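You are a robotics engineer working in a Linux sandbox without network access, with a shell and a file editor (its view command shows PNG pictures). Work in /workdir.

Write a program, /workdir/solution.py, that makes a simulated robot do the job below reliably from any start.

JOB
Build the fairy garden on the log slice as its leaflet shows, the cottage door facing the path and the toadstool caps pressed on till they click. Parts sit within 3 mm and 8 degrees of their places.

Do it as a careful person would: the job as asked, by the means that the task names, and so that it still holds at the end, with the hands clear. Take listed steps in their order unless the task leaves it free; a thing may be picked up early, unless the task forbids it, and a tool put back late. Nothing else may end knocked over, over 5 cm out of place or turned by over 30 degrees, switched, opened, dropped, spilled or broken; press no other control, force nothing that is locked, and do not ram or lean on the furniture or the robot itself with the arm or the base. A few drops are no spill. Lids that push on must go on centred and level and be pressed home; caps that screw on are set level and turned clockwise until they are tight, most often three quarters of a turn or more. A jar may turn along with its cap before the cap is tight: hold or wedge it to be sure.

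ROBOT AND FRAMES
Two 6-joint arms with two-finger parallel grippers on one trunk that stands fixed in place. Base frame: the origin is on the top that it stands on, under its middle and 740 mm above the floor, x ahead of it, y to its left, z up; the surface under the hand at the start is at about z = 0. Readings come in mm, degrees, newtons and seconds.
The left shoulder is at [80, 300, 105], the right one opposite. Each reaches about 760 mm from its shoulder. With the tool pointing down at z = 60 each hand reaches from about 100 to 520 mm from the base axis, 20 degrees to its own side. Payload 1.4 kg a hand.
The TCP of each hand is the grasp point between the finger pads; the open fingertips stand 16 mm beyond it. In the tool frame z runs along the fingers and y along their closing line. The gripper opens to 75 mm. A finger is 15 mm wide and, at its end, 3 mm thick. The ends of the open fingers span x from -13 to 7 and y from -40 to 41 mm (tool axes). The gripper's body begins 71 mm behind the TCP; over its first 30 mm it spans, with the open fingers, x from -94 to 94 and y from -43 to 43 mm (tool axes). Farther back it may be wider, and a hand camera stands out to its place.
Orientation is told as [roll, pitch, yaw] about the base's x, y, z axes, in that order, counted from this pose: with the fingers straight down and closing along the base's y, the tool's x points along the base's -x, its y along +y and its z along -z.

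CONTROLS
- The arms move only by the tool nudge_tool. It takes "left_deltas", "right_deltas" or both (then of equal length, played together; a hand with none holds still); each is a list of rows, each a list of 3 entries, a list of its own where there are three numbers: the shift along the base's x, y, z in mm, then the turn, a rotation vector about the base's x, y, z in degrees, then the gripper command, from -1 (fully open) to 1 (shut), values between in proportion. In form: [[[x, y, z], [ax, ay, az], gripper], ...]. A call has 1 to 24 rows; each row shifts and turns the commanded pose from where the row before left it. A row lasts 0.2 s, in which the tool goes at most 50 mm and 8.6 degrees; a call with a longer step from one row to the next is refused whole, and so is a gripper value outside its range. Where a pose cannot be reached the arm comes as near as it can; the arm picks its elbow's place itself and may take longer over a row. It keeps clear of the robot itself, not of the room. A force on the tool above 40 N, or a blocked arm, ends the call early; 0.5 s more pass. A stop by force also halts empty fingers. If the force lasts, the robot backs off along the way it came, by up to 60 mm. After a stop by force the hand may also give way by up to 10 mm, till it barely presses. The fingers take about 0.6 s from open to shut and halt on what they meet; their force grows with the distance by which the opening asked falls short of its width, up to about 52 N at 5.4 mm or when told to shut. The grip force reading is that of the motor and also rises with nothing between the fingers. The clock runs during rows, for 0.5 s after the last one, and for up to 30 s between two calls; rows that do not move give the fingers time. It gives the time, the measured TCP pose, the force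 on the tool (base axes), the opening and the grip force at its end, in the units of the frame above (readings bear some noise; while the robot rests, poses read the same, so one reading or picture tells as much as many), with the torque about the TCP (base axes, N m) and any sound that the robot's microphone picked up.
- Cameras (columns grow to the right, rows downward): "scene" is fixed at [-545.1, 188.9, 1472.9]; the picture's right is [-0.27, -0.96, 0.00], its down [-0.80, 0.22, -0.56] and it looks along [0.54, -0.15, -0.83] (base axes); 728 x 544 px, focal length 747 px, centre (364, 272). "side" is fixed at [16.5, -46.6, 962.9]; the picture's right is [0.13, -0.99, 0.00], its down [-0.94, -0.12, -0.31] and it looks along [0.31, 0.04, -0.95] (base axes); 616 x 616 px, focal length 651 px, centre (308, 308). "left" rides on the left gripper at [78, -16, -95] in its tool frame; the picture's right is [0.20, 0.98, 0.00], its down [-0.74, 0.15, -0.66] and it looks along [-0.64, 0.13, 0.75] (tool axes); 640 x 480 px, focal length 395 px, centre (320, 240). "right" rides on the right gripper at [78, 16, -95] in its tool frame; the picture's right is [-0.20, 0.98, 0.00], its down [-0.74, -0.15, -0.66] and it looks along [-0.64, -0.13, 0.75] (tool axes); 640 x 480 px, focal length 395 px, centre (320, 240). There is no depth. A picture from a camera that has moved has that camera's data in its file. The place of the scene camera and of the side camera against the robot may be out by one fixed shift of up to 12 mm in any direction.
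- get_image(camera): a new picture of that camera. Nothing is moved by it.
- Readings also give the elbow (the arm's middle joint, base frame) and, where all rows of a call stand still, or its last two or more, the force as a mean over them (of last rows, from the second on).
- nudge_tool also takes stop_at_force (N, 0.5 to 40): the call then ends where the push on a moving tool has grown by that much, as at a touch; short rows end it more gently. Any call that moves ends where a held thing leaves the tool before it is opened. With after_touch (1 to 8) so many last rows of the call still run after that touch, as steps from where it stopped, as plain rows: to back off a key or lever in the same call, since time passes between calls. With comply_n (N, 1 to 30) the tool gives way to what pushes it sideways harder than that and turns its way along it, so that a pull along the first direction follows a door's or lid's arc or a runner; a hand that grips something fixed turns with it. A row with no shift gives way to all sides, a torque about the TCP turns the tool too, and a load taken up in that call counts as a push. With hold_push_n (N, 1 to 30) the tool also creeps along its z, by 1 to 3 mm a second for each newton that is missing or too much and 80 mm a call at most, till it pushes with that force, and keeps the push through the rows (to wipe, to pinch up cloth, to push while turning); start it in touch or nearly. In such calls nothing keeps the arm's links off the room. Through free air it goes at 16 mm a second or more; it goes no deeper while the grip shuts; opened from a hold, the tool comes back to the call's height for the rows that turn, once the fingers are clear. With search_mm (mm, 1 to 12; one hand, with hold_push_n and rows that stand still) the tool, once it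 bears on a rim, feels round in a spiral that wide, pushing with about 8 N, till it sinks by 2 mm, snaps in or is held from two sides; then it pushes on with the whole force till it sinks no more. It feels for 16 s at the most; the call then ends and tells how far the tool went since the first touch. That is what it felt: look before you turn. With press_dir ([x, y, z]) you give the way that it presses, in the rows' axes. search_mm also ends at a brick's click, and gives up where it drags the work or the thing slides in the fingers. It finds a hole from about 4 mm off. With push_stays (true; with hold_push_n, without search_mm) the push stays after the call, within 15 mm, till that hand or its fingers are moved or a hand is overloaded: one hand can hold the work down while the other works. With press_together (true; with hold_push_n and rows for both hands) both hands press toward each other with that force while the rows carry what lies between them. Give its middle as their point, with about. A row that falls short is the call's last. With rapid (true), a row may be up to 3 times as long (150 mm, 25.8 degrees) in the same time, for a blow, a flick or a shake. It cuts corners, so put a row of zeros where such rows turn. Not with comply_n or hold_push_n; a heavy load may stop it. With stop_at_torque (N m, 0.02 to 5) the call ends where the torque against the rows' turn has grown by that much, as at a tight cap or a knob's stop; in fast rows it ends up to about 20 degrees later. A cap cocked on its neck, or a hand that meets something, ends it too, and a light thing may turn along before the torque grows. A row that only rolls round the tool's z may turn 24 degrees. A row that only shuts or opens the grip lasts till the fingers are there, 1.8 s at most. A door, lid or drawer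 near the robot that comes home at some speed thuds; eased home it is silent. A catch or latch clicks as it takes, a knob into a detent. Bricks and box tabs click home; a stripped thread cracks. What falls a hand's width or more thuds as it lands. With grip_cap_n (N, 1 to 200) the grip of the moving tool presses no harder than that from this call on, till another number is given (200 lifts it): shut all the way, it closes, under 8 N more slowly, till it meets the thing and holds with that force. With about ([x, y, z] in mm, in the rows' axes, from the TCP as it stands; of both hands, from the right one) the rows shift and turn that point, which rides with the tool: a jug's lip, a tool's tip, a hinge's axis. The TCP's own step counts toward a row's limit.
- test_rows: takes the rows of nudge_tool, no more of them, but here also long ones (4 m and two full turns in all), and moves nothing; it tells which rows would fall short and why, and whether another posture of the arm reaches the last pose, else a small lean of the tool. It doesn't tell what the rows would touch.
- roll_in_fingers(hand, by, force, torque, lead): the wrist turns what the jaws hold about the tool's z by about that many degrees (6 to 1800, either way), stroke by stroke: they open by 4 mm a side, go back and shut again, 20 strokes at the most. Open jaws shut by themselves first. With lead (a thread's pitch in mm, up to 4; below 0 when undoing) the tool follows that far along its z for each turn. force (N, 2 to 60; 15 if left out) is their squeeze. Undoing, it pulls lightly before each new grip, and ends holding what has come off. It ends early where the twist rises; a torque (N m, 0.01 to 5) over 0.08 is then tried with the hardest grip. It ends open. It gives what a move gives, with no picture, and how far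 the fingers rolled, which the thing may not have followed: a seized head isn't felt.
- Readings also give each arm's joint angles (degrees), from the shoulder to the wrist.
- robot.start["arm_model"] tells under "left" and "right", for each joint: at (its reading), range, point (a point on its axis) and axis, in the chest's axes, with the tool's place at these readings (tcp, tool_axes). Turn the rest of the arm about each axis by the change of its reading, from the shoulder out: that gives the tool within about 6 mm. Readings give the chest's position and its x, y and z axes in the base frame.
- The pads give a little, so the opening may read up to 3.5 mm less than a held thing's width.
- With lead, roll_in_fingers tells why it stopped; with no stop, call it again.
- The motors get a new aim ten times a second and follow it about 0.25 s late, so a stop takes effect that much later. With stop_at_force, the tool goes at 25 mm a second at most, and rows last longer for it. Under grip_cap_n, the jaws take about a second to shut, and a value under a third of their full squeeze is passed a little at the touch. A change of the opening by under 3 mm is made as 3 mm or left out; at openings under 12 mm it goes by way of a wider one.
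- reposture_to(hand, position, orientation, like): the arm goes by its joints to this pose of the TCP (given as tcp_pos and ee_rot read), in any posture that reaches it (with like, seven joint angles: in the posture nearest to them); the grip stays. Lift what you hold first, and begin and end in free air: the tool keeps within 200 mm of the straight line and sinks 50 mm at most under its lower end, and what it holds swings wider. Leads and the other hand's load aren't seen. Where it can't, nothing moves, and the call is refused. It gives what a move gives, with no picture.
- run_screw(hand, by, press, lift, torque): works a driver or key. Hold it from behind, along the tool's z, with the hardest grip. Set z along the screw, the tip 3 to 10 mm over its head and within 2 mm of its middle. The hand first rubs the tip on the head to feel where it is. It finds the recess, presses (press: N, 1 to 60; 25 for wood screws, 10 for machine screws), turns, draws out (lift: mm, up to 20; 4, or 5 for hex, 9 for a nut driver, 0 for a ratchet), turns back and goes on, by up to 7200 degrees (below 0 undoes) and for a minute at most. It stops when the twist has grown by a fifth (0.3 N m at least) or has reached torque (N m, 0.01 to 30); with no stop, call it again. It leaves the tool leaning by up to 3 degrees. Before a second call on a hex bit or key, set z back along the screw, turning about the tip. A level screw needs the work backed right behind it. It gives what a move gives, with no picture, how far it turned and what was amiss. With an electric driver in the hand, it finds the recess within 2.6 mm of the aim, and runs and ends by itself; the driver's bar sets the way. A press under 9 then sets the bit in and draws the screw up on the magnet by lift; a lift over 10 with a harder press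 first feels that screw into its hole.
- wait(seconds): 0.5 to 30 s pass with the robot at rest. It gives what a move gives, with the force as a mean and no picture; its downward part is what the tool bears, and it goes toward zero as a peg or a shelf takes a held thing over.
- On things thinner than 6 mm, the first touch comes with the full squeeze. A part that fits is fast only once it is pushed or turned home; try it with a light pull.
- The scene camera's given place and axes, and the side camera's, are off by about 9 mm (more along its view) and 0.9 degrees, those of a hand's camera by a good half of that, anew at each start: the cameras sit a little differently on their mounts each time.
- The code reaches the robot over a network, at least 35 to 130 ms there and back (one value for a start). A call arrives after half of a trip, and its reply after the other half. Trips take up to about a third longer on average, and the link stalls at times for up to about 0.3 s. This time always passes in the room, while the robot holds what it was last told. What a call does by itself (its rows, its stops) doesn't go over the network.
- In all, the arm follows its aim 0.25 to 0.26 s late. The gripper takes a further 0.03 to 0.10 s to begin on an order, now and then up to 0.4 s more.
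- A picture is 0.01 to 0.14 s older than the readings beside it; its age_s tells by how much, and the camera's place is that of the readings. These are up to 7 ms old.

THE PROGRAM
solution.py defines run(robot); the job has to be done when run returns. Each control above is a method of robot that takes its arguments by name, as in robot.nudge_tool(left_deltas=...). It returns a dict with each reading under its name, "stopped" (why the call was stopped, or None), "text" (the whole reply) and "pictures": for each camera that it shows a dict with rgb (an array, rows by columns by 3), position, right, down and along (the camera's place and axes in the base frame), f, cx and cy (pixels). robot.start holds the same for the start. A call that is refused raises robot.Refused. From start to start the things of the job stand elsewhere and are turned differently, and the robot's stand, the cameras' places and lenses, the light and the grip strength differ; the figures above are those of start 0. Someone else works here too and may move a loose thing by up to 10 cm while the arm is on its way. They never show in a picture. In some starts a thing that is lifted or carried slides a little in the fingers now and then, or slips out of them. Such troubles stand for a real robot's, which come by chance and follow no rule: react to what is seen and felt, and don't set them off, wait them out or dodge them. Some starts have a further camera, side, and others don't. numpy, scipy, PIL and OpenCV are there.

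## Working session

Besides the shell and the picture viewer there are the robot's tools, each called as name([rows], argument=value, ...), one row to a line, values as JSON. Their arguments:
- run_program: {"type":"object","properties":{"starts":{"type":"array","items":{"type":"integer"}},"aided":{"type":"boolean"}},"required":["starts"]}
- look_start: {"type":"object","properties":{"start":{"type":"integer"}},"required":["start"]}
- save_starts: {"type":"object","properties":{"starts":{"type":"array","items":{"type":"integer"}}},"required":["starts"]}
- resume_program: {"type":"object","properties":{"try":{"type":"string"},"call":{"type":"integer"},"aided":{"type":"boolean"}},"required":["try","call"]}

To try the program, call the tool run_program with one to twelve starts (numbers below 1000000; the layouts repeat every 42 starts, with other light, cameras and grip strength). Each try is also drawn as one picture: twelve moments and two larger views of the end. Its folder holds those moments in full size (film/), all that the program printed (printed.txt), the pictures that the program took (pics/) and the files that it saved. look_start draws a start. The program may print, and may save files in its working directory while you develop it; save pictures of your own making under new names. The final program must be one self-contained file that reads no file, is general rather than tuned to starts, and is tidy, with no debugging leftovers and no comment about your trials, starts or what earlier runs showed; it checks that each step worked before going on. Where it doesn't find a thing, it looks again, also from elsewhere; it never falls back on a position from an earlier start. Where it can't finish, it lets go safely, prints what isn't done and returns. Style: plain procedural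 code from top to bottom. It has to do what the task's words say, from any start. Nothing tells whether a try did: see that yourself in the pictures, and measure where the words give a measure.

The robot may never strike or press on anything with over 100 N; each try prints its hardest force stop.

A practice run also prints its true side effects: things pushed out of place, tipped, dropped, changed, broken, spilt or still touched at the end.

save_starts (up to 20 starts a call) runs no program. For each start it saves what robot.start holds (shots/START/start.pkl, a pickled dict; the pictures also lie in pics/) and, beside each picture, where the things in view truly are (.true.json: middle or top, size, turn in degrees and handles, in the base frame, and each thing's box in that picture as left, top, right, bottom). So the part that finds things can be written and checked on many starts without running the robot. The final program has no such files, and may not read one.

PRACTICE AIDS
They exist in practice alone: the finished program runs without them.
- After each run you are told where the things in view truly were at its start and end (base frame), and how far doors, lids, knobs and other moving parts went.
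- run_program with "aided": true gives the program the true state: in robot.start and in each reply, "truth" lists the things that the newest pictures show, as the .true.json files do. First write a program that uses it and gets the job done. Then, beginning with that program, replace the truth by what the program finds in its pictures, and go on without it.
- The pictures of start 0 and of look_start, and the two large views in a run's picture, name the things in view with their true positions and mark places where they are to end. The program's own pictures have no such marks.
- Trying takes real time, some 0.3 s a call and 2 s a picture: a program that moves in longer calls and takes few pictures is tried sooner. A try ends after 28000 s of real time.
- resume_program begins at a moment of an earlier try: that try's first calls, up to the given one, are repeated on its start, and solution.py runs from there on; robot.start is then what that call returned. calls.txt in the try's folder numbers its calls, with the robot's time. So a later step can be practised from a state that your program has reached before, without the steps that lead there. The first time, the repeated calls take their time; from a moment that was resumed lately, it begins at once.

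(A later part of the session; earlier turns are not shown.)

```bash
cd /workdir; cat > survey.py <<'E'
import pickle,json,glob,numpy as np
for s in range(60):
    st=pickle.load(open(f'shots/{s}/start.pkl','rb'))
    th={}
    for f in glob.glob(f'shots/{s}/pics/*.true.json'):
        for t in json.load(open(f))['things']:
            th[(t['name'],tuple(t['centre']))]=t
    print('==',s,list(st['pictures']),'L',st['left_tcp_pos'],st['left_ee_rot'],'R',st['right_tcp_pos'],st['right_ee_rot'], 'sh',st['arm_model']['left']['point'][0],st['arm_model']['right']['point'][0],st['chest position'])
    print('   ','; '.join(f"{k[0].split()[-1]}{[int(x) for x in k[1]]}/{int(t['yaw'])}"+(f"T{t['tilt']}" if t['tilt'] else '') for k,t in sorted(th.items())))
E
python3 survey.py > survey.txt; head -50 survey.txt
```

```text
== 0 ['scene', 'right', 'left', 'side'] L [306.0, 297.4, 127.0] [-0.2, 0.9, 0.0] R [398.0, -297.2, 119.2] [0.2, 1.6, -0.3] sh [60.0, 300.0, -40.9] [60.0, -300.0, -40.9] [0.0, -0.1, 104.9]
    pot[233, 115, 17]/80; roof[607, -352, 19]/-43; cottage[476, -293, 30]/48; leaflet[529, 151, 133]/-49; holder[579, -211, 10]/-39; slice[363, -84, 23]/-56; fence[551, -245, 31]/-39; fence[579, -211, 31]/-39; arch[606, -177, 50]/-39; cap[120, -178, 10]/-88; cap[134, 118, 10]/97; cap[267, 181, 10]/80; stem[-10, -94, 24]/31; stem[165, 210, 24]/-149; stem[200, 42, 24]/-34; lantern[37, 93, 49]/-45
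== 1 ['scene', 'right', 'left', 'side'] L [194.2, 526.5, 124.4] [0.7, 0.2, 0.0] R [307.5, -297.8, 180.2] [0.0, -28.6, 0.7] sh [60.0, 300.0, -40.9] [60.0, -300.0, -40.9] [0.1, 0.0, 104.9]
    pot[488, 224, 17]/34; roof[29, 148, 19]/-51; cottage[-7, -138, 30]/86; leaflet[472, -215, 133]/-136; holder[167, -117, 10]/-147; slice[304, 60, 23]/-140; fence[143, -80, 31]/-147; fence[167, -117, 31]/-147; arch[192, -154, 50]/-147; cap[260, 402, 10]/178; cap[389, 482, 10]/88; cap[557, 177, 10]/31; stem[252, 230, 24]/59; stem[524, 119, 24]/66; stem[524, 323, 24]/-64; lantern[476, 386, 49]/-137
== 2 ['scene', 'right', 'left', 'side'] L [396.4, 296.8, 114.2] [-0.2, 1.5, 0.0] R [187.7, -627.1, 120.5] [-0.5, 0.0, -0.2] sh [60.0, 300.0, -40.9] [60.0, -300.0, -40.9] [0.0, -0.0, 105.1]
    pot[178, -246, 17]/164; roof[547, -495, 19]/-120; cottage[144, -455, 30]/-132; holder[343, -545, 10]/-95; bar[382, 390, 32]/-84; slice[365, -254, 23]/-87; fence[300, -541, 31]/-95; fence[343, -545, 31]/-95; arch[387, -549, 50]/-95; cap[177, 144, 10]/58; cap[319, 83, 10]/88; cap[457, -17, 10]/-114; stem[271, 7, 24]/66; stem[310, -436, 24]/-156; stem[346, -90, 24]/14; lantern[95, 45, 49]/-59
== 3 ['scene', 'right', 'left', 'side'] L [398.0, 297.2, 120.8] [-0.2, 1.1, 0.0] R [176.4, -534.4, 123.9] [-0.7, 0.4, 0.0] sh [60.0, 300.0, -40.9] [60.0, -300.0, -40.9] [0.1, 0.1, 104.9]
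    pot[297, -8, 17]/93; roof[100, -620, 19]/9; cottage[132, -374, 30]/-104; bar[382, 390, 32]/-84; slice[304, -253, 23]/-94; fence[305, -534, 31]/-86; fence[349, -531, 31]/-86; arch[393, -528, 50]/-86; nut[292, 370, 7]/-90; cap[247, 202, 10]/87; cap[353, 192, 10]/-133; cap[502, 65, 10]/-152; stem[292, -79, 24]/39; stem[390, -52, 24]/0; stem[427, -21, 24]/82; lantern[118, 55, 49]/-87
== 4 ['scene', 'right', 'left', 'side'] L [393.9, 297.1, 113.9] [-0.2, 2.0, 0.0] R [397.6, -297.4, 120.3] [0.1, 1.8, -0.2] sh [60.0, 300.0, -40.9] [60.0, -300.0, -40.9] [-0.1, -0.1, 105.0]
    pot[312, 220, 17]/-80; roof[162, -113, 19]/79; cottage[41, -123, 30]/-57; holder[448, -182, 10]/-102; slice[351, 27, 23]/-84; holder[228, 308, 10]/-91; fence[405, -173, 31]/-102; fence[448, -182, 31]/-102; arch[492, -192, 50]/-102; cap[123, -19, 10]/100; cap[345, 266, 10]/83; cap[391, 212, 10]/103; stem[162, 188, 24]/-94; stem[166, 374, 8]/-78T93; stem[241, 489, 24]/66; lantern[230, 392, 49]/-91
== 5 ['scene', 'right', 'left', 'side'] L [398.4, 296.8, 114.5] [-0.2, 1.0, -0.1] R [398.0, -296.8, 120.8] [0.2, 1.5, 0.1] sh [60.0, 300.0, -40.9] [60.0, -300.0, -40.9] [-0.2, 0.1, 105.0]
    pot[305, 271, 17]/-112; roof[219, -319, 19]/66; cottage[458, -337, 30]/-35; holder[355, -187, 10]/-103; slice[292, 32, 23]/-94; holder[244, 289, 10]/-91; fence[312, -178, 31]/-103; fence[355, -187, 31]/-103; arch[398, -197, 50]/-103; cap[138, 441, 10]/-165; cap[260, 512, 10]/-87; cap[483, 379, 10]/20; stem[175, 202, 24]/175; stem[393, 196, 24]/-40; stem[402, 279, 24]/-13; lantern[246, 373, 49]/-91
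== 6 ['scene', 'right', 'left', 'side'] L [397.1, 296.8, 113.2] [-0.3, 1.2, -0.1] R [397.8, -297.6, 120.3] [0.2, 1.7, 0.1] sh [60.0, 300.0, -40.9] [60.0, -300.0, -40.9] [-0.0, -0.0, 105.1]
    pot[405, 189, 17]/147; roof[147, -140, 19]/-141; cottage[148, -33, 30]/111; holder[356, -163, 10]/-71; slice[332, 40, 23]/-90; holder[188, 316, 10]/-99; fence[314, -177, 31]/-71; fence[356, -163, 31]/-71; arch[398, -149, 50]/-71; cap[156, 172, 10]/-96; cap[289, 246, 10]/-138; cap[418, 281, 10]/-66; stem[395, 372, 24]/49; stem[460, 222, 24]/151; stem[461, 377, 24]/143; lantern[201, 399, 49]/-99
== 7 ['scene', 'right', 'left', 'side'] L [398.2, 296.7, 119.2] [-0.3, 1.1, -0.1] R [396.9, -297.1, 124.0] [0.2, 1.9, -0.1] sh [60.0, 300.0, -40.9] [60.0, -300.0, -40.9] [-0.0, -0.1, 105.0]
    pot[299, 133, 17]/100; roof[226, -388, 19]/151; cottage[188, -284, 30]/-79; holder[444, -303, 10]/-79; slice[366, -70, 23]/-94; holder[237, 242, 10]/-94; fence[401, -312, 31]/-79; fence[444, -303, 31]/-79; arch[487, -294, 50]/-79; cap[149, 16, 10]/-168; cap[167, -87, 10]/-122; cap[285, 416, 10]/-106; stem[382, 160, 24]/-117; stem[411, 247, 24]/-123; stem[428, 205, 24]/65; lantern[243, 326, 49]/-94
== 8 ['scene', 'right', 'left', 'side'] L [234.8, 501.0, 113.4] [0.7, 0.0, 0.2] R [398.0, -296.9, 120.5] [0.1, 1.6, 0.0] sh [60.0, 300.0, -40.9] [60.0, -300.0, -40.9] [0.0, 0.2, 105.0]
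    pot[198, 158, 17]/141; roof[155, -157, 19]/36; cottage[113, 2, 30]/122; holder[387, -243, 10]/-108; slice[343, 1, 23]/-87; fence[345, -230, 31]/-108; fence[387, -243, 31]/-108; arch[429, -257, 50]/-108; nut[292, 670, 7]/-90; cap[139, 160, 10]/87; cap[381, 236, 10]/-96; cap[421, 464, 10]/137; stem[137, 335, 24]/66; stem[185, -74, 24]/-99; stem[314, 475, 24]/-22; lantern[242, 389, 49]/-90
== 9 ['scene', 'right', 'left', 'side'] L [396.9, 296.7, 108.7] [-0.2, 1.2, -0.1] R [398.3, -296.6, 118.4] [0.3, 1.7, 0.1] sh [60.0, 300.0, -40.9] [60.0, -300.0, -40.9] [-0.3, 0.0, 104.9]
    pot[423, 211, 17]/-168; roof[203, -196, 19]/174; cottage[414, 88, 30]/-19; holder[388, -195, 10]/-94; slice[236, 9, 23]/91; holder[256, 289, 10]/-92; fence[344, -191, 31]/-94; fence[388, -195, 31]/-94; arch[432, -198, 50]/-94; cap[41, 122, 10]/-14; cap[343, 249, 10]/-40; cap[448, 359, 10]/107; stem[315, 351, 24]/18; stem[378, 391, 24]/-162; stem[406, 277, 24]/-107; lantern[259, 373, 49]/-92
== 10 ['scene', 'right', 'left', 'side'] L [397.8, 296.9, 113.3] [-0.2, 1.1, 0.0] R [398.0, -296.9, 120.2] [0.2, 1.7, 0.1] sh [60.0, 300.0, -40.9] [60.0, -300.0, -40.9] [-0.0, 0.1, 105.1]
    pot[429, 175, 17]/173; roof[265, -347, 19]/-52; cottage[631, -256, 30]/-23; holder[388, -275, 10]/-94; slice[330, -62, 23]/-93; holder[237, 205, 10]/-91; fence[344, -272, 31]/-94; fence[388, -275, 31]/-94; arch[432, -278, 50]/-94; cap[139, -137, 10]/65; cap[335, 368, 10]/-122; cap[379, 215, 10]/-133; stem[143, 115, 24]/167; stem[329, 168, 24]/-28; stem[404, 341, 24]/93; lantern[239, 289, 49]/-91
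== 11 ['scene', 'right', 'left', 'side'] L [397.1, 296.6, 111.1] [-0.3, 1.4, -0.1] R [398.0, -296.9, 120.6] [0.2, 1.6, 0.1] sh [60.0, 300.0, -40.9] [60.0, -300.0, -40.9] [0.1, -0.1, 105.1]
    pot[402, 202, 17]/158; roof[350, -441, 19]/99; cottage[187, -324, 30]/121; holder[407, -317, 10]/-100; slice[254, -85, 23]/-74; holder[215, 227, 10]/-93; fence[364, -309, 31]/-100; fence[407, -317, 31]/-100; arch[451, -325, 50]/-100; cap[437, 139, 10]/107; cap[452, 66, 10]/-165; cap[509, 215, 10]/-127; stem[118, 147, 24]/-15; stem[363, 197, 24]/-48; stem[511, 152, 24]/144; lantern[219, 310, 49]/-93
== 12 ['scene', 'right', 'left', 'side'] L [398.3, 297.1, 103.2] [-0.2, 1.0, 0.0] R [398.1, -296.9, 124.6] [0.2, 1.0, 0.0] sh [60.0, 300.0, -40.9] [60.0, -300.0, -40.9] [-0.1, -0.2, 105.0]
    pot[372, 206, 17]/73; roof[220, -280, 19]/-94; cottage[13, -163, 30]/156; holder[453, -283, 10]/-89; slice[328, -72, 23]/77; holder[242, 205, 10]/-90; fence[409, -284, 31]/-89; fence[453, -283, 31]/-89; arch[497, -282, 50]/-89; cap[307, 317, 10]/35; cap[360, 161, 10]/83; cap[441, 169, 10]/-33; stem[69, 136, 24]/176; stem[124, 263, 24]/-171; stem[343, 104, 24]/-28; lantern[242, 289, 49]/-90
== 13 ['scene', 'right', 'left', 'side'] L [396.0, 297.0, 113.5] [-0.3, 1.6, -0.1] R [398.3, -296.7, 120.3] [0.3, 1.6, 0.4] sh [60.0, 300.0, -40.9] [60.0, -300.0, -40.9] [0.1, -0.1, 105.1]
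    pot[132, 252, 17]/115; roof[286, -339, 19]/19; cottage[316, -587, 30]/-103; holder[473, -403, 10]/-53; bar[382, 490, 32]/-84; slice[341, -145, 23]/-88; fence[437, -429, 31]/-53; fence[473, -403, 31]/-53; arch[508, -377, 50]/-53; cap[295, 126, 10]/110; cap[323, 210, 10]/-26; cap[345, 324, 10]/-28; stem[159, -224, 24]/53; stem[294, 12, 24]/-149; stem[447, 50, 24]/-141; lantern[229, 221, 49]/-90
== 14 ['scene', 'right', 'left', 'side'] L [223.2, 614.0, 111.8] [0.6, -0.1, 0.2] R [388.4, -219.8, 120.2] [0.0, 1.6, 0.1] sh [60.0, 300.0, -40.9] [60.0, -300.0, -40.9] [0.1, 0.0, 104.8]
    pot[471, 225, 17]/141; roof[46, 141, 19]/89; cottage[240, -134, 30]/151; holder[131, -68, 10]/-130; slice[307, 127, 23]/-134; holder[460, 421, 10]/-133; fence[97, -40, 31]/-130; fence[131, -68, 31]/-130; arch[165, -96, 50]/-130; cap[337, 570, 10]/-20; cap[566, 213, 10]/-114; cap[578, 349, 10]/-39; stem[292, 479, 24]/-34; stem[375, 290, 24]/23; stem[469, 299, 24]/159; lantern[517, 483, 49]/-133
== 15 ['scene', 'right', 'left', 'side'] L [394.4, 297.3, 113.9] [-0.2, 1.9, 0.0] R [398.2, -297.3, 120.1] [0.1, 1.6, -0.1] sh [60.0, 300.0, -40.9] [60.0, -300.0, -40.9] [0.1, 0.1, 105.0]
    pot[297, 244, 17]/-118; roof[301, -445, 19]/-50; cottage[157, -273, 30]/34; holder[474, -305, 10]/-95; bar[382, 540, 32]/-84; slice[332, -110, 23]/-90; fence[430, -301, 31]/-95; fence[474, -305, 31]/-95; arch[518, -308, 50]/-95; cap[303, 313, 10]/53; cap[321, 107, 10]/153; cap[381, 107, 10]/-143; stem[237, 143, 24]/-22; stem[244, 52, 24]/62; stem[247, 258, 24]/52; lantern[169, 238, 49]/-87
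== 16 ['scene', 'right', 'left', 'side'] L [395.7, 297.0, 104.9] [-0.2, 1.7, 0.0] R [398.7, -297.4, 119.5] [0.2, 1.5, -0.1] sh [60.0, 300.0, -40.9] [60.0, -300.0, -40.9] [-0.1, -0.1, 104.8]
    pot[313, 134, 17]/64; roof[203, -284, 19]/-32; cottage[85, 90, 30]/147; holder[381, -262, 10]/-102; slice[327, -36, 23]/-85; holder[256, 268, 10]/-91; fence[338, -253, 31]/-102; fence[381, -262, 31]/-102; arch[424, -271, 50]/-102; cap[161, 288, 10]/-140; cap[402, 411, 10]/-81; cap[415, 189, 10]/156; stem[96, 168, 24]/-152; stem[198, 121, 24]/107; stem[399, 297, 24]/-24; lantern[258, 352, 49]/-91
== 17 ['scene', 'right', 'left', 'side'] L [398.0, 297.2, 123.4] [-0.2, 1.2, 0.0] R [299.6, -242.6, 125.4] [0.0, 1.2, 0.0] sh [60.0, 300.0, -40.9] [60.0, -300.0, -40.9] [0.1, 0.0, 105.0]
    pot[688, 456, 17]/160; roof[112, 32, 19]/-40; cottage[134, 176, 30]/55; holder[225, -57, 10]/-114; slice[387, 129, 23]/137; holder[528, 398, 10]/-135; fence[185, -38, 31]/-114; fence[225, -57, 31]/-114; arch[265, -75, 50]/-114; cap[552, 205, 10]/-91; cap[663, 234, 10]/170; cap[764, 423, 10]/33; stem[260, 310, 24]/91; stem[356, 502, 24]/136; stem[431, 404, 24]/-89; lantern[588, 457, 49]/-135
== 18 ['scene', 'right', 'left', 'side'] L [396.5, 296.8, 113.7] [-0.3, 1.4, -0.1] R [397.5, -297.0, 120.9] [0.2, 1.7, 0.3] sh [60.0, 300.0, -40.9] [60.0, -300.0, -40.9] [0.1, 0.1, 105.1]
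    pot[158, 226, 17]/149; roof[334, -441, 19]/80; cottage[182, -299, 30]/65; holder[378, -336, 10]/-92; bar[382, 590, 32]/-84; slice[349, -108, 23]/-96; fence[334, -334, 31]/-92; fence[378, -336, 31]/-92; arch[422, -338, 50]/-92; cap[143, -219, 10]/-123; cap[290, 405, 10]/111; cap[365, 181, 10]/-36; stem[110, -82, 24]/56; stem[144, 338, 24]/-179; stem[224, 50, 24]/6; lantern[124, 171, 49]/-78
== 19 ['scene', 'right', 'left', 'side'] L [396.9, 296.9, 114.1] [-0.2, 1.4, 0.1] R [398.0, -297.0, 120.8] [0.1, 1.5, -0.3] sh [60.0, 300.0, -40.9] [60.0, -300.0, -40.9] [-0.0, -0.1, 104.9]
    pot[411, 249, 17]/-138; roof[249, -351, 19]/92; cottage[439, -209, 30]/118; holder[384, -309, 10]/-97; slice[222, -77, 23]/-25; holder[255, 217, 10]/-90; fence[341, -304, 31]/-97; fence[384, -309, 31]/-97; arch[428, -315, 50]/-97; cap[57, 163, 10]/157; cap[413, 175, 10]/119; cap[416, -18, 10]/8; stem[126, 233, 24]/-166; stem[190, 219, 8]/92T93; stem[334, 212, 24]/-49; lantern[255, 301, 49]/-90
== 20 ['scene', 'right', 'left', 'side'] L [397.8, 296.6, 103.3] [-0.2, 1.1, -0.1] R [398.0, -296.9, 120.7] [0.2, 1.7, 0.0] sh [60.0, 300.0, -40.9] [60.0, -300.0, -40.9] [0.1, -0.0, 105.2]
    pot[454, 138, 17]/-103; roof[226, -498, 19]/84; cottage[216, -363, 30]/-164; holder[368, -380, 10]/-87; bar[382, 490, 32]/-84; slice[349, -182, 23]/-1; fence[324, -383, 31]/-87; fence[368, -380, 31]/-87; arch[412, -378, 50]/-87; cap[309, 120, 10]/12; cap[335, 189, 10]/-71; cap[368, 4, 10]/-3; stem[179, -216, 24]/-143; stem[198, 256, 24]/-76; stem[373, 63, 24]/-29; lantern[110, 145, 49]/-69
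== 21 ['scene', 'right', 'left', 'side'] L [397.4, 297.1, 113.8] [-0.2, 1.3, 0.0] R [397.7, -297.0, 120.8] [0.2, 1.7, -0.1] sh [60.0, 300.0, -40.9] [60.0, -300.0, -40.9] [0.2, -0.1, 105.1]
    pot[300, 650, 17]/-85; roof[83, 122, 19]/-71; cottage[173, 289, 30]/18; leaflet[635, 213, 133]/-90; slice[361, 234, 23]/88; fence[320, 20, 31]/-105; fence[363, 9, 31]/-105; barrel[303, -506, 67]/-90T2; arch[405, -3, 50]/-105; cap[164, 381, 10]/-172; cap[326, 453, 10]/168; cap[406, 437, 10]/-11; stem[70, 616, 24]/-64; stem[252, 686, 24]/-10; stem[390, 564, 24]/1; lantern[239, 579, 49]/-92
== 22 ['scene', 'right', 'left', 'side'] L [398.0, 296.9, 112.7] [-0.3, 1.1, -0.1] R [397.6, -296.9, 119.1] [0.2, 1.8, 0.1] sh [60.0, 300.0, -40.9] [60.0, -300.0, -40.9] [0.0, 0.1, 105.1]
    pot[351, 253, 17]/-96; roof[278, -565, 19]/-125; cottage[208, -406, 30]/-174; holder[399, -389, 10]/-95; bar[382, 490, 32]/-84; slice[357, -191, 23]/-94; fence[355, -385, 31]/-95; fence[399, -389, 31]/-95; arch[442, -393, 50]/-95; cap[227, 224, 10]/-177; cap[417, 123, 10]/55; cap[434, 0, 10]/-113; stem[201, 64, 8]/-104T93; stem[290, -14, 24]/-164; stem[292, 150, 24]/-104; lantern[136, 66, 49]/-105
== 23 ['scene', 'right', 'left', 'side'] L [396.3, 297.1, 112.9] [-0.2, 1.5, 0.0] R [398.0, -297.0, 119.6] [0.1, 1.7, -0.1] sh [60.0, 300.0, -40.9] [60.0, -300.0, -40.9] [0.1, 0.1, 105.0]
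    pot[177, 163, 17]/104; roof[183, -421, 19]/147; cottage[279, -543, 30]/-24; leaflet[610, -256, 133]/-84; holder[401, -407, 10]/-99; slice[249, -192, 23]/1; fence[357, -400, 31]/-99; fence[401, -407, 31]/-99; arch[444, -414, 50]/-99; cap[119, 190, 10]/-93; cap[451, 34, 10]/-50; cap[470, 122, 10]/137; stem[112, -1, 24]/-12; stem[321, 158, 24]/-17; stem[451, -81, 24]/-81; lantern[242, 189, 49]/-90
== 24 ['scene', 'right', 'left', 'side'] L [396.9, 296.7, 113.6] [-0.3, 1.4, -0.1] R [398.4, -297.0, 120.4] [0.2, 1.6, -0.4] sh [60.0, 300.0, -40.9] [60.0, -300.0, -40.9] [-0.2, 0.0, 105.0]
    pot[338, 409, 8]/-95T87; roof[264, 57, 19]/-129; cottage[133, 70, 30]/52; holder[259, -106, 10]/-152; slice[423, 153, 23]/-135; holder[416, 471, 10]/-113; fence[239, -67, 31]/-152; fence[259, -106, 31]/-152; arch[280, -145, 50]/-152; cap[528, 347, 10]/-19; cap[535, 581, 10]/-7; cap[713, 372, 10]/-100; stem[291, 313, 24]/102; stem[611, 363, 24]/-147; stem[733, 268, 24]/-65; lantern[448, 549, 49]/-113
```

```bash
cd /workdir; tail -n +51 survey.txt | sed 's/ sh \[.*//' | sed 's/fence\[[^]]*\]\/-\?[0-9]*; //g' | head -40; python3 -c "
import pickle
print([s for s in range(60) if 'side' not in pickle.load(open(f'shots/{s}/start.pkl','rb'))['pictures']])
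for s in range(60):
    p=pickle.load(open(f'shots/{s}/start.pkl','rb'))['pictures']
    print(s,[(c,p[c]['position'].astype(int).tolist(),int(p[c]['f']),p[c]['rgb'].shape[:2]) for c in p if c in('scene','side')], p['left']['f'],p['right']['f'])
"
```

```text
== 25 ['scene', 'right', 'left', 'side'] L [395.3, 296.8, 113.5] [-0.3, 1.8, 0.0] R [398.0, -297.2, 120.3] [0.2, 1.7, 0.1]
    pot[202, 72, 17]/-101; roof[211, -533, 19]/85; cottage[249, -397, 30]/174; leaflet[591, -226, 133]/-94; holder[397, -409, 10]/-84; slice[265, -195, 23]/90; arch[440, -405, 50]/-84; cap[111, 167, 10]/-53; cap[153, 15, 10]/-13; cap[335, -8, 10]/21; stem[77, 85, 24]/-60; stem[234, -30, 24]/-22; stem[416, 86, 24]/-123; lantern[263, 191, 49]/-90
== 26 ['scene', 'right', 'left', 'side'] L [397.8, 296.8, 103.1] [-0.6, 1.1, -0.1] R [397.1, -297.1, 121.3] [0.3, 1.8, 0.7]
    pot[328, 234, 17]/83; roof[241, -284, 19]/-153; cottage[291, -437, 30]/-97; holder[377, -286, 10]/-71; slice[290, -58, 23]/89; holder[249, 185, 10]/-90; arch[419, -272, 50]/-71; cap[399, 124, 10]/16; cap[436, 223, 10]/-13; cap[447, -83, 10]/-92; stem[125, 12, 24]/-51; stem[149, 148, 24]/-40; stem[190, 184, 24]/9; lantern[249, 269, 49]/-90
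== 27 ['scene', 'right', 'left', 'side'] L [397.4, 297.5, 114.2] [-0.1, 1.3, 0.1] R [397.3, -297.5, 121.4] [0.1, 1.7, 0.0]
    pot[317, 80, 8]/-83T87; roof[139, -434, 19]/145; cottage[404, -502, 30]/-151; holder[300, -374, 10]/-123; bar[382, 490, 32]/-84; slice[311, -143, 23]/-89; arch[337, -399, 50]/-123; cap[142, 107, 10]/-15; cap[155, 256, 10]/67; cap[359, 181, 10]/24; stem[146, -69, 24]/-89; stem[197, 200, 24]/-140; stem[350, 92, 24]/51; lantern[255, 186, 49]/-81
== 28 ['scene', 'right', 'left', 'side'] L [397.6, 296.8, 113.3] [-0.2, 1.1, 0.0] R [397.9, -297.3, 120.6] [0.1, 1.6, 0.0]
    pot[115, 14, 17]/123; roof[192, -388, 19]/30; cottage[377, -362, 30]/146; holder[380, -241, 10]/-106; slice[332, -37, 23]/89; holder[242, 205, 10]/-90; arch[422, -253, 50]/-106; cap[164, 320, 10]/169; cap[339, 236, 10]/-52; cap[404, 237, 10]/-155; stem[309, 118, 24]/155; stem[367, 159, 24]/39; stem[373, 325, 24]/-140; lantern[242, 289, 49]/-90
== 29 ['scene', 'right', 'left', 'side'] L [397.3, 297.5, 113.6] [0.1, 1.3, 0.1] R [398.1, -297.1, 120.2] [0.3, 1.6, 0.1]
    pot[186, 106, 17]/36; roof[114, -490, 19]/-115; cottage[298, -506, 30]/6; leaflet[587, -190, 133]/-94; holder[353, -394, 10]/-96; slice[281, -189, 23]/86; arch[397, -399, 50]/-96; cap[352, 201, 10]/125; cap[359, 27, 10]/-137; cap[527, 73, 10]/101; stem[153, 18, 24]/112; stem[275, 276, 24]/-94; stem[348, 88, 24]/98; lantern[242, 189, 49]/-90
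== 30 ['scene', 'right', 'left', 'side'] L [396.6, 297.2, 118.6] [-0.1, 1.5, 0.1] R [398.0, -297.2, 125.3] [0.2, 1.5, -0.2]
    pot[499, 266, 17]/-18; roof[213, -215, 19]/-139; cottage[189, 298, 30]/-101; holder[259, -66, 10]/-136; slice[409, 140, 23]/-132; holder[528, 398, 10]/-135; arch[290, -98, 50]/-136; cap[389, 412, 10]/-37; cap[516, 494, 10]/86; cap[638, 320, 10]/-177; stem[208, 167, 24]/95; stem[528, 237, 24]/-86; stem[598, 549, 24]/-123; lantern[588, 457, 49]/-135
== 31 ['scene', 'right', 'left', 'side'] L [396.8, 297.0, 114.0] [-0.2, 1.5, 0.0] R [180.2, -532.9, 120.5] [-0.6, 0.1, 0.0]
    pot[474, -63, 17]/-78; roof[401, -606, 19]/-138; cottage[130, -479, 30]/-103; holder[419, -483, 10]/-95; bar[382, 390, 32]/-84; slice[356, -292, 23]/-90; arch[463, -487, 50]/-95; cap[154, -375, 10]/-151; cap[297, 154, 10]/171; cap[372, -112, 10]/90; stem[150, -203, 24]/-127; stem[333, 39, 24]/72; stem[392, -29, 24]/-166; lantern[195, 49, 49]/-125
== 32 ['scene', 'right', 'left', 'side'] L [396.2, 296.9, 115.2] [-0.1, 1.5, 0.0] R [398.4, -296.7, 120.1] [0.2, 1.7, 0.1]
    pot[127, 176, 17]/123; roof[149, -505, 19]/-10; cottage[199, -660, 30]/-71; bar[382, 390, 32]/-84; slice[337, -288, 23]/-90; arch[395, -535, 50]/-91; nut[292, 370, 7]/-90; cap[324, 116, 10]/-141; cap[373, 35, 10]/-10; cap[383, -48, 10]/-141; stem[89, 63, 24]/10; stem[163, -157, 24]/141; stem[462, -136, 24]/-179; lantern[255, 93, 49]/-90
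== 33 ['scene', 'right', 'left', 'side'] L [396.7, 296.9, 116.2] [-0.2, 1.4, 0.0] R [398.5, -296.7, 120.6] [0.2, 1.5, 0.1]
    pot[495, 122, 17]/-90; roof[456, -250, 19]/-69; cottage[353, -396, 30]/178; holder[306, -261, 10]/-104; slice[359, -49, 23]/177; holder[253, 217, 10]/-97; arch[349, -271, 50]/-104; cap[128, 190, 10]/101; cap[149, -117, 10]/157; cap[384, 235, 10]/-87; stem[204, -15, 24]/74; stem[221, 392, 24]/-177; stem[359, 176, 24]/104; lantern[263, 301, 49]/-97
== 34 ['scene', 'right', 'left', 'side'] L [396.3, 296.8, 113.6] [-0.2, 1.4, -0.1] R [397.8, -297.2, 120.6] [0.2, 1.7, 0.1]
    pot[173, 196, 27]/-144; roof[238, -166, 19]/110; cottage[224, -339, 30]/-29; holder[386, -201, 10]/-55; slice[325, 21, 23]/-94; holder[182, 280, 10]/-95; arch[422, -175, 50]/-55; cap[317, 244, 10]/127; cap[395, 245, 10]/29; cap[453, 396, 10]/-83; stem[183, 425, 24]/-20; stem[391, 358, 24]/29; stem[451, 312, 24]/-118; lantern[190, 364, 49]/-95
== 35 ['scene', 'right', 'left', 'side'] L [394.1, 297.3, 108.9] [-0.2, 2.0, 0.0] R [398.8, -297.2, 118.4] [0.2, 1.6, -0.1]
    pot[127, 188, 17]/-57; roof[299, -280, 19]/-122; cottage[252, -139, 30]/-24; leaflet[545, 132, 133]/-90; holder[383, -157, 10]/-80; slice[290, 63, 23]/-84; arch[427, -149, 50]/-80; cap[15, 417, 10]/-67; cap[65, 109, 10]/-72; cap[331, 257, 10]/178; stem[212, 520, 24]/-25; stem[304, 312, 24]/27; stem[379, 404, 24]/-106; lantern[190, 422, 49]/-90
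== 36 ['scene', 'right', 'left', 'side'] L [398.0, 297.1, 114.5] [-0.3, 1.1, 0.0] R [395.8, -297.1, 121.8] [0.2, 2.1, 0.0]
    pot[344, 30, 17]/-44; roof[176, -522, 19]/-108; cottage[290, -450, 30]/13; holder[457, -426, 10]/-117; bar[382, 490, 32]/-84; slice[346, -169, 23]/-82; arch[497, -446, 50]/-117; cap[310, 194, 10]/-167; cap[424, 164, 10]/91; cap[439, 102, 10]/-63; stem[104, 168, 24]/-40; stem[170, 265, 24]/-24; stem[297, 29, 24]/-59; lantern[220, 172, 49]/-89
== 37 ['scene', 'right', 'left', 'side'] L [398.1, 296.8, 114.0] [-0.2, 1.1, 0.0] R [231.5, -503.1, 120.2] [-0.7, 0.1, -0.1]
    pot[273, -3, 17]/-83; roof[221, -476, 19]/80; cottage[153, -350, 30]/-52; holder[420, -444, 10]/-95; bar[382, 490, 32]/-84; slice[287, -163, 23]/90; arch[464, -448, 50]/-95; cap[128, 30, 10]/151; cap[342, 220, 10]/71; cap[454, -78, 10]/-85; stem[205, 228, 8]/83T93; stem[435, 63, 24]/-7; stem[450, 2, 24]/-150; lantern[263, 224, 49]/-87
== 38 ['scene', 'right', 'left', 'side'] L [397.8, 296.7, 114.1] [-0.2, 1.2, 0.0] R [397.8, -296.7, 121.0] [0.2, 1.7, 0.1]
    pot[381, 395, 17]/30; roof[227, -271, 19]/7; cottage[137, -147, 30]/39; holder[417, -211, 10]/-60; slice[311, 34, 23]/-91; holder[260, 316, 10]/-92; arch[455, -189, 50]/-60; cap[103, 142, 10]/-176; cap[234, 512, 10]/-131; cap[354, 320, 10]/149; stem[123, 205, 24]/-142; stem[187, 401, 24]/136; stem[310, 306, 8]/68T93; lantern[263, 400, 49]/-92
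== 39 ['scene', 'right', 'left', 'side'] L [396.4, 296.8, 119.5] [-0.2, 1.5, 0.0] R [397.9, -296.9, 103.7] [0.2, 1.0, 0.0]
    pot[399, 308, 17]/93; roof[161, -211, 19]/-46; cottage[72, -152, 30]/121; holder[367, -186, 10]/-77; slice[256, 36, 23]/86; holder[258, 299, 10]/-103; arch[410, -176, 50]/-77; cap[144, 212, 10]/-38; cap[427, 262, 10]/-5; cap[456, 182, 10]/161; stem[386, 473, 24]/120; stem[399, 428, 24]/157; stem[462, 94, 24]/-65; lantern[278, 380, 49]/-103
== 40 ['scene', 'right', 'left', 'side'] L [396.9, 296.9, 115.5] [-0.2, 1.4, -0.1] R [396.2, -297.2, 122.6] [0.3, 1.9, 0.8]
    pot[401, 149, 17]/-78; roof[306, -526, 19]/-162; cottage[166, -392, 30]/119; holder[407, -399, 10]/-110; bar[382, 490, 32]/-84; slice[304, -197, 23]/-90; arch[449, -414, 50]/-110; cap[134, -181, 10]/108; cap[180, -14, 10]/-86; cap[359, 26, 10]/-6; stem[92, 57, 24]/104; stem[380, 84, 24]/-24; stem[457, 72, 24]/159; lantern[242, 189, 49]/-90
== 41 ['scene', 'right', 'left', 'side'] L [396.0, 297.3, 113.3] [-0.1, 1.7, 0.1] R [398.3, -297.0, 119.5] [0.2, 1.5, 0.2]
    pot[183, 43, 17]/65; roof[393, -322, 19]/38; cottage[489, -354, 30]/89; leaflet[613, 30, 133]/-38; holder[570, -234, 10]/-57; slice[324, -125, 23]/54; arch[607, -210, 50]/-57; cap[125, 111, 10]/100; cap[140, 268, 10]/-37; cap[268, 161, 10]/55; stem[-65, -55, 24]/-107; stem[117, -61, 24]/-167; stem[241, 100, 24]/-165; lantern[37, 93, 49]/-45
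== 42 ['scene', 'right', 'left', 'side'] L [305.6, 297.3, 127.1] [-0.2, 0.9, 0.1] R [398.3, -296.8, 119.3] [0.2, 1.6, -0.3]
    pot[233, 115, 17]/80; roof[607, -352, 19]/-43; cottage[476, -293, 30]/48; leaflet[529, 151, 133]/-49; holder[579, -211, 10]/-39; slice[363, -84, 23]/-56; arch[606, -177, 50]/-39; cap[120, -178, 10]/-88; cap[134, 118, 10]/97; cap[267, 181, 10]/80; stem[-10, -94, 24]/31; stem[165, 210, 24]/-149; stem[200, 42, 24]/-34; lantern[37, 93, 49]/-45
== 43 ['scene', 'right', 'left', 'side'] L [193.8, 526.2, 124.5] [0.7, 0.2, 0.0] R [307.2, -297.9, 179.4] [0.0, -28.4, 0.6]
    pot[488, 224, 17]/34; roof[29, 148, 19]/-51; cottage[-7, -138, 30]/86; leaflet[472, -215, 133]/-136; holder[167, -117, 10]/-147; slice[304, 60, 23]/-140; arch[192, -154, 50]/-147; cap[260, 402, 10]/178; cap[389, 482, 10]/88; cap[557, 177, 10]/31; stem[252, 230, 24]/59; stem[524, 119, 24]/66; stem[524, 323, 24]/-64; lantern[476, 386, 49]/-137
== 44 ['scene', 'right', 'left', 'side'] L [396.5, 296.7, 114.1] [-0.2, 1.5, 0.0] R [187.7, -627.2, 120.4] [-0.5, 0.0, -0.2]
    pot[178, -246, 17]/164; roof[547, -495, 19]/-120; cottage[144, -455, 30]/-132; bar[382, 390, 32]/-84; slice[365, -254, 23]/-87; arch[387, -549, 50]/-95; nut[292, 370, 7]/-90; cap[177, 144, 10]/58; cap[319, 83, 10]/88; cap[457, -17, 10]/-114; stem[271, 7, 24]/66; stem[310, -436, 24]/-156; stem[346, -90, 24]/14; lantern[95, 45, 49]/-59
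[]
0 [('scene', [-545, 188, 1472], 747, (544, 728)), ('side', [16, -46, 962], 651, (616, 616))] 395.1 395.1
1 [('scene', [429, 776, 745], 540, (544, 728)), ('side', [171, 278, 1057], 713, (616, 616))] 395.1 395.1
2 [('scene', [-124, 378, 862], 597, (544, 728)), ('side', [-59, 5, 1434], 721, (616, 616))] 395.1 395.1
3 [('scene', [613, -734, 884], 654, (544, 728)), ('side', [-7, -73, 1084], 537, (616, 616))] 395.1 395.1
4 [('scene', [-201, -745, 977], 747, (544, 728)), ('side', [-65, 178, 1020], 577, (616, 616))] 395.1 395.1
5 [('scene', [-499, -1019, 1204], 747, (544, 728)), ('side', [-73, 62, 1057], 629, (616, 616))] 395.1 395.1
6 [('scene', [-417, -997, 1090], 747, (544, 728)), ('side', [166, -187, 954], 722, (616, 616))] 395.1 395.1
7 [('scene', [-286, 857, 878], 747, (544, 728)), ('side', [459, 90, 1060], 727, (616, 616))] 395.1 395.1
8 [('scene', [559, 569, 859], 519, (544, 728)), ('side', [-45, -97, 993], 639, (616, 616))] 395.1 395.1
9 [('scene', [-768, 958, 971], 747, (544, 728)), ('side', [157, -184, 977], 664, (616, 616))] 395.1 395.1
10 [('scene', [-372, -713, 1017], 747, (544, 728)), ('side', [66, 14, 1086], 637, (616, 616))] 395.1 395.1
11 [('scene', [-383, -723, 1072], 747, (544, 728)), ('side', [-372, 1134, 1130], 846, (616, 616))] 395.1 395.1
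12 [('scene', [-188, -521, 811], 651, (544, 728)), ('side', [-13, 34, 1065], 604, (616, 616))] 395.1 395.1
13 [('scene', [-179, 367, 895], 576, (544, 728)), ('side', [-143, -332, 1424], 748, (616, 616))] 395.1 395.1
14 [('scene', [564, 989, 1078], 733, (544, 728)), ('side', [138, 352, 1022], 612, (616, 616))] 395.1 395.1
15 [('scene', [249, 1210, 1177], 747, (544, 728)), ('side', [-77, -72, 1363], 846, (616, 616))] 395.1 395.1
16 [('scene', [-102, -868, 902], 747, (544, 728)), ('side', [30, -95, 1014], 696, (616, 616))] 395.1 395.1
17 [('scene', [394, 1423, 908], 747, (544, 728)), ('side', [137, 365, 1149], 558, (616, 616))] 395.1 395.1
18 [('scene', [-327, 1195, 1234], 747, (544, 728)), ('side', [104, 266, 1075], 636, (616, 616))] 395.1 395.1
19 [('scene', [-223, -554, 731], 630, (544, 728)), ('side', [-47, 57, 1006], 604, (616, 616))] 395.1 395.1
20 [('scene', [-412, -880, 910], 747, (544, 728)), ('side', [25, 71, 1025], 623, (616, 616))] 395.1 395.1
21 [('scene', [-454, -699, 859], 747, (544, 728)), ('side', [-203, 199, 1437], 645, (616, 616))] 395.1 395.1
22 [('scene', [-645, -1214, 1133], 747, (544, 728)), ('side', [169, -408, 1426], 696, (616, 616))] 395.1 395.1
23 [('scene', [346, -905, 1179], 710, (544, 728)), ('side', [-157, -440, 1363], 846, (616, 616))] 395.1 395.1
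24 [('scene', [657, 817, 913], 550, (544, 728)), ('side', [303, 405, 1137], 618, (616, 616))] 395.1 395.1
25 [('scene', [-166, 298, 931], 654, (544, 728)), ('side', [-60, -335, 1060], 630, (616, 616))] 395.1 395.1
26 [('scene', [-545, -1169, 1095], 747, (544, 728)), ('side', [6, 83, 1003], 613, (616, 616))] 395.1 395.1
27 [('scene', [-269, -582, 833], 717, (544, 728)), ('side', [32, 29, 1083], 620, (616, 616))] 395.1 395.1
28 [('scene', [-490, -895, 1394], 747, (544, 728)), ('side', [-153, -143, 987], 693, (616, 616))] 395.1 395.1
29 [('scene', [-197, -489, 873], 545, (544, 728)), ('side', [594, -403, 1346], 829, (616, 616))] 395.1 395.1
30 [('scene', [605, 683, 892], 514, (544, 728)), ('side', [418, -79, 1068], 646, (616, 616))] 395.1 395.1
31 [('scene', [2, 350, 895], 620, (544, 728)), ('side', [361, -82, 1120], 555, (616, 616))] 395.1 395.1
32 [('scene', [-354, -750, 735], 607, (544, 728)), ('side', [45, -35, 1121], 518, (616, 616))] 395.1 395.1
33 [('scene', [-75, -523, 818], 679, (544, 728)), ('side', [368, -3, 1056], 662, (616, 616))] 395.1 395.1
34 [('scene', [-112, -660, 660], 690, (544, 728)), ('side', [-84, -22, 1035], 677, (616, 616))] 395.1 395.1
35 [('scene', [-141, -824, 988], 747, (544, 728)), ('side', [237, 207, 1445], 798, (616, 616))] 395.1 395.1
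36 [('scene', [659, -420, 911], 473, (544, 728)), ('side', [-74, -131, 1418], 815, (616, 616))] 395.1 395.1
37 [('scene', [-107, 269, 881], 498, (544, 728)), ('side', [421, -206, 1038], 513, (616, 616))] 395.1 395.1
38 [('scene', [-143, -556, 630], 743, (544, 728)), ('side', [12, 324, 1020], 547, (616, 616))] 395.1 395.1
39 [('scene', [-211, -740, 918], 747, (544, 728)), ('side', [68, -79, 1004], 609, (616, 616))] 395.1 395.1
40 [('scene', [-169, 328, 780], 733, (544, 728)), ('side', [26, -320, 1009], 653, (616, 616))] 395.1 395.1
41 [('scene', [877, -445, 703], 634, (544, 728)), ('side', [113, -273, 988], 602, (616, 616))] 395.1 395.1
42 [('scene', [908, -268, 811], 574, (544, 728)), ('side', [225, -251, 1015], 634, (616, 616))] 395.1 395.1
43 [('scene', [570, 683, 784], 532, (544, 728)), ('side', [236, 284, 1059], 625, (616, 616))] 395.1 395.1
44 [('scene', [11, 443, 870], 580, (544, 728)), ('side', [112, -460, 1075], 610, (616, 616))] 395.1 395.1
45 [('scene', [-90, 318, 903], 586, (544, 728)), ('side', [9, -343, 1080], 629, (616, 616))] 395.1 395.1
46 [('scene', [-303, 729, 1104], 747, (544, 728)), ('side', [104, 197, 1067], 600, (616, 616))] 395.1 395.1
47 [('scene', [-144, -18, 1401], 747, (544, 728)), ('side', [507, 241, 1085], 680, (616, 616))] 395.1 395.1
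48 [('scene', [-652, -1273, 1443], 747, (544, 728)), ('side', [98, 51, 976], 709, (616, 616))] 395.1 395.1
49 [('scene', [-414, -743, 881], 747, (544, 728)), ('side', [65, 234, 1019], 745, (616, 616))] 395.1 395.1
50 [('scene', [-85, -585, 620], 686, (544, 728)), ('side', [117, 49, 1055], 505, (616, 616))] 395.1 395.1
51 [('scene', [-644, 778, 1259], 747, (544, 728)), ('side', [135, -88, 996], 700, (616, 616))] 395.1 395.1
52 [('scene', [-28, -610, 808], 674, (544, 728)), ('side', [-475, 981, 483], 846, (616, 616))] 395.1 395.1
53 [('scene', [-387, -913, 1471], 747, (544, 728)), ('side', [171, 162, 1044], 646, (616, 616))] 395.1 395.1
54 [('scene', [-182, -693, 609], 604, (544, 728)), ('side', [85, -60, 1078], 609, (616, 616))] 395.1 395.1
55 [('scene', [-539, 1426, 1544], 747, (544, 728)), ('side', [85, -313, 1113], 525, (616, 616))] 395.1 395.1
56 [('scene', [500, 769, 814], 518, (544, 728)), ('side', [14, 378, 1352], 846, (616, 616))] 395.1 395.1
57 [('scene', [-354, -1331, 1010], 747, (544, 728)), ('side', [61, -74, 1037], 660, (616, 616))] 395.1 395.1
58 [('scene', [-410, -860, 1351], 747, (544, 728)), ('side', [59, -132, 1014], 648, (616, 616))] 395.1 395.1
59 [('scene', [578, 1012, 821], 707, (544, 728)), ('side', [114, 380, 1143], 563, (616, 616))] 395.1 395.1
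```

```bash
cd /workdir; mkdir -p v; cat > mont.py <<'E'
import sys,pickle,numpy as np,cv2
def mont(ims,cols,out,labels=None,scale=1.0):
    h=max(i.shape[0] for i in ims);w=max(i.shape[1] for i in ims)
    rows=(len(ims)+cols-1)//cols
    M=np.zeros((rows*h,cols*w,3),np.uint8)
    for k,i in enumerate(ims):
        i=np.ascontiguousarray(i).copy()
        if i.ndim==2: i=np.dstack([i]*3)
        if labels: cv2.putText(i,str(labels[k]),(4,18),0,0.6,(255,0,255),2)
        M[k//cols*h:k//cols*h+i.shape[0],k%cols*w:k%cols*w+i.shape[1]]=i
    if scale!=1: M=cv2.resize(M,None,fx=scale,fy=scale,interpolation=cv2.INTER_AREA if scale<1 else cv2.INTER_CUBIC)
    cv2.imwrite(out,M[...,::-1])
if __name__=='__main__':
    cam=sys.argv[1]; ss=[int(x) for x in sys.argv[2].split(',')]
    mont([pickle.load(open(f'shots/{s}/start.pkl','rb'))['pictures'][cam]['rgb'] for s in ss],3,'v/m_%s.png'%cam,ss)
E
python3 mont.py side 2,4,9,17,19,21; python3 mont.py scene 2,4,9,17,19,21
```

```text
(no output)
```

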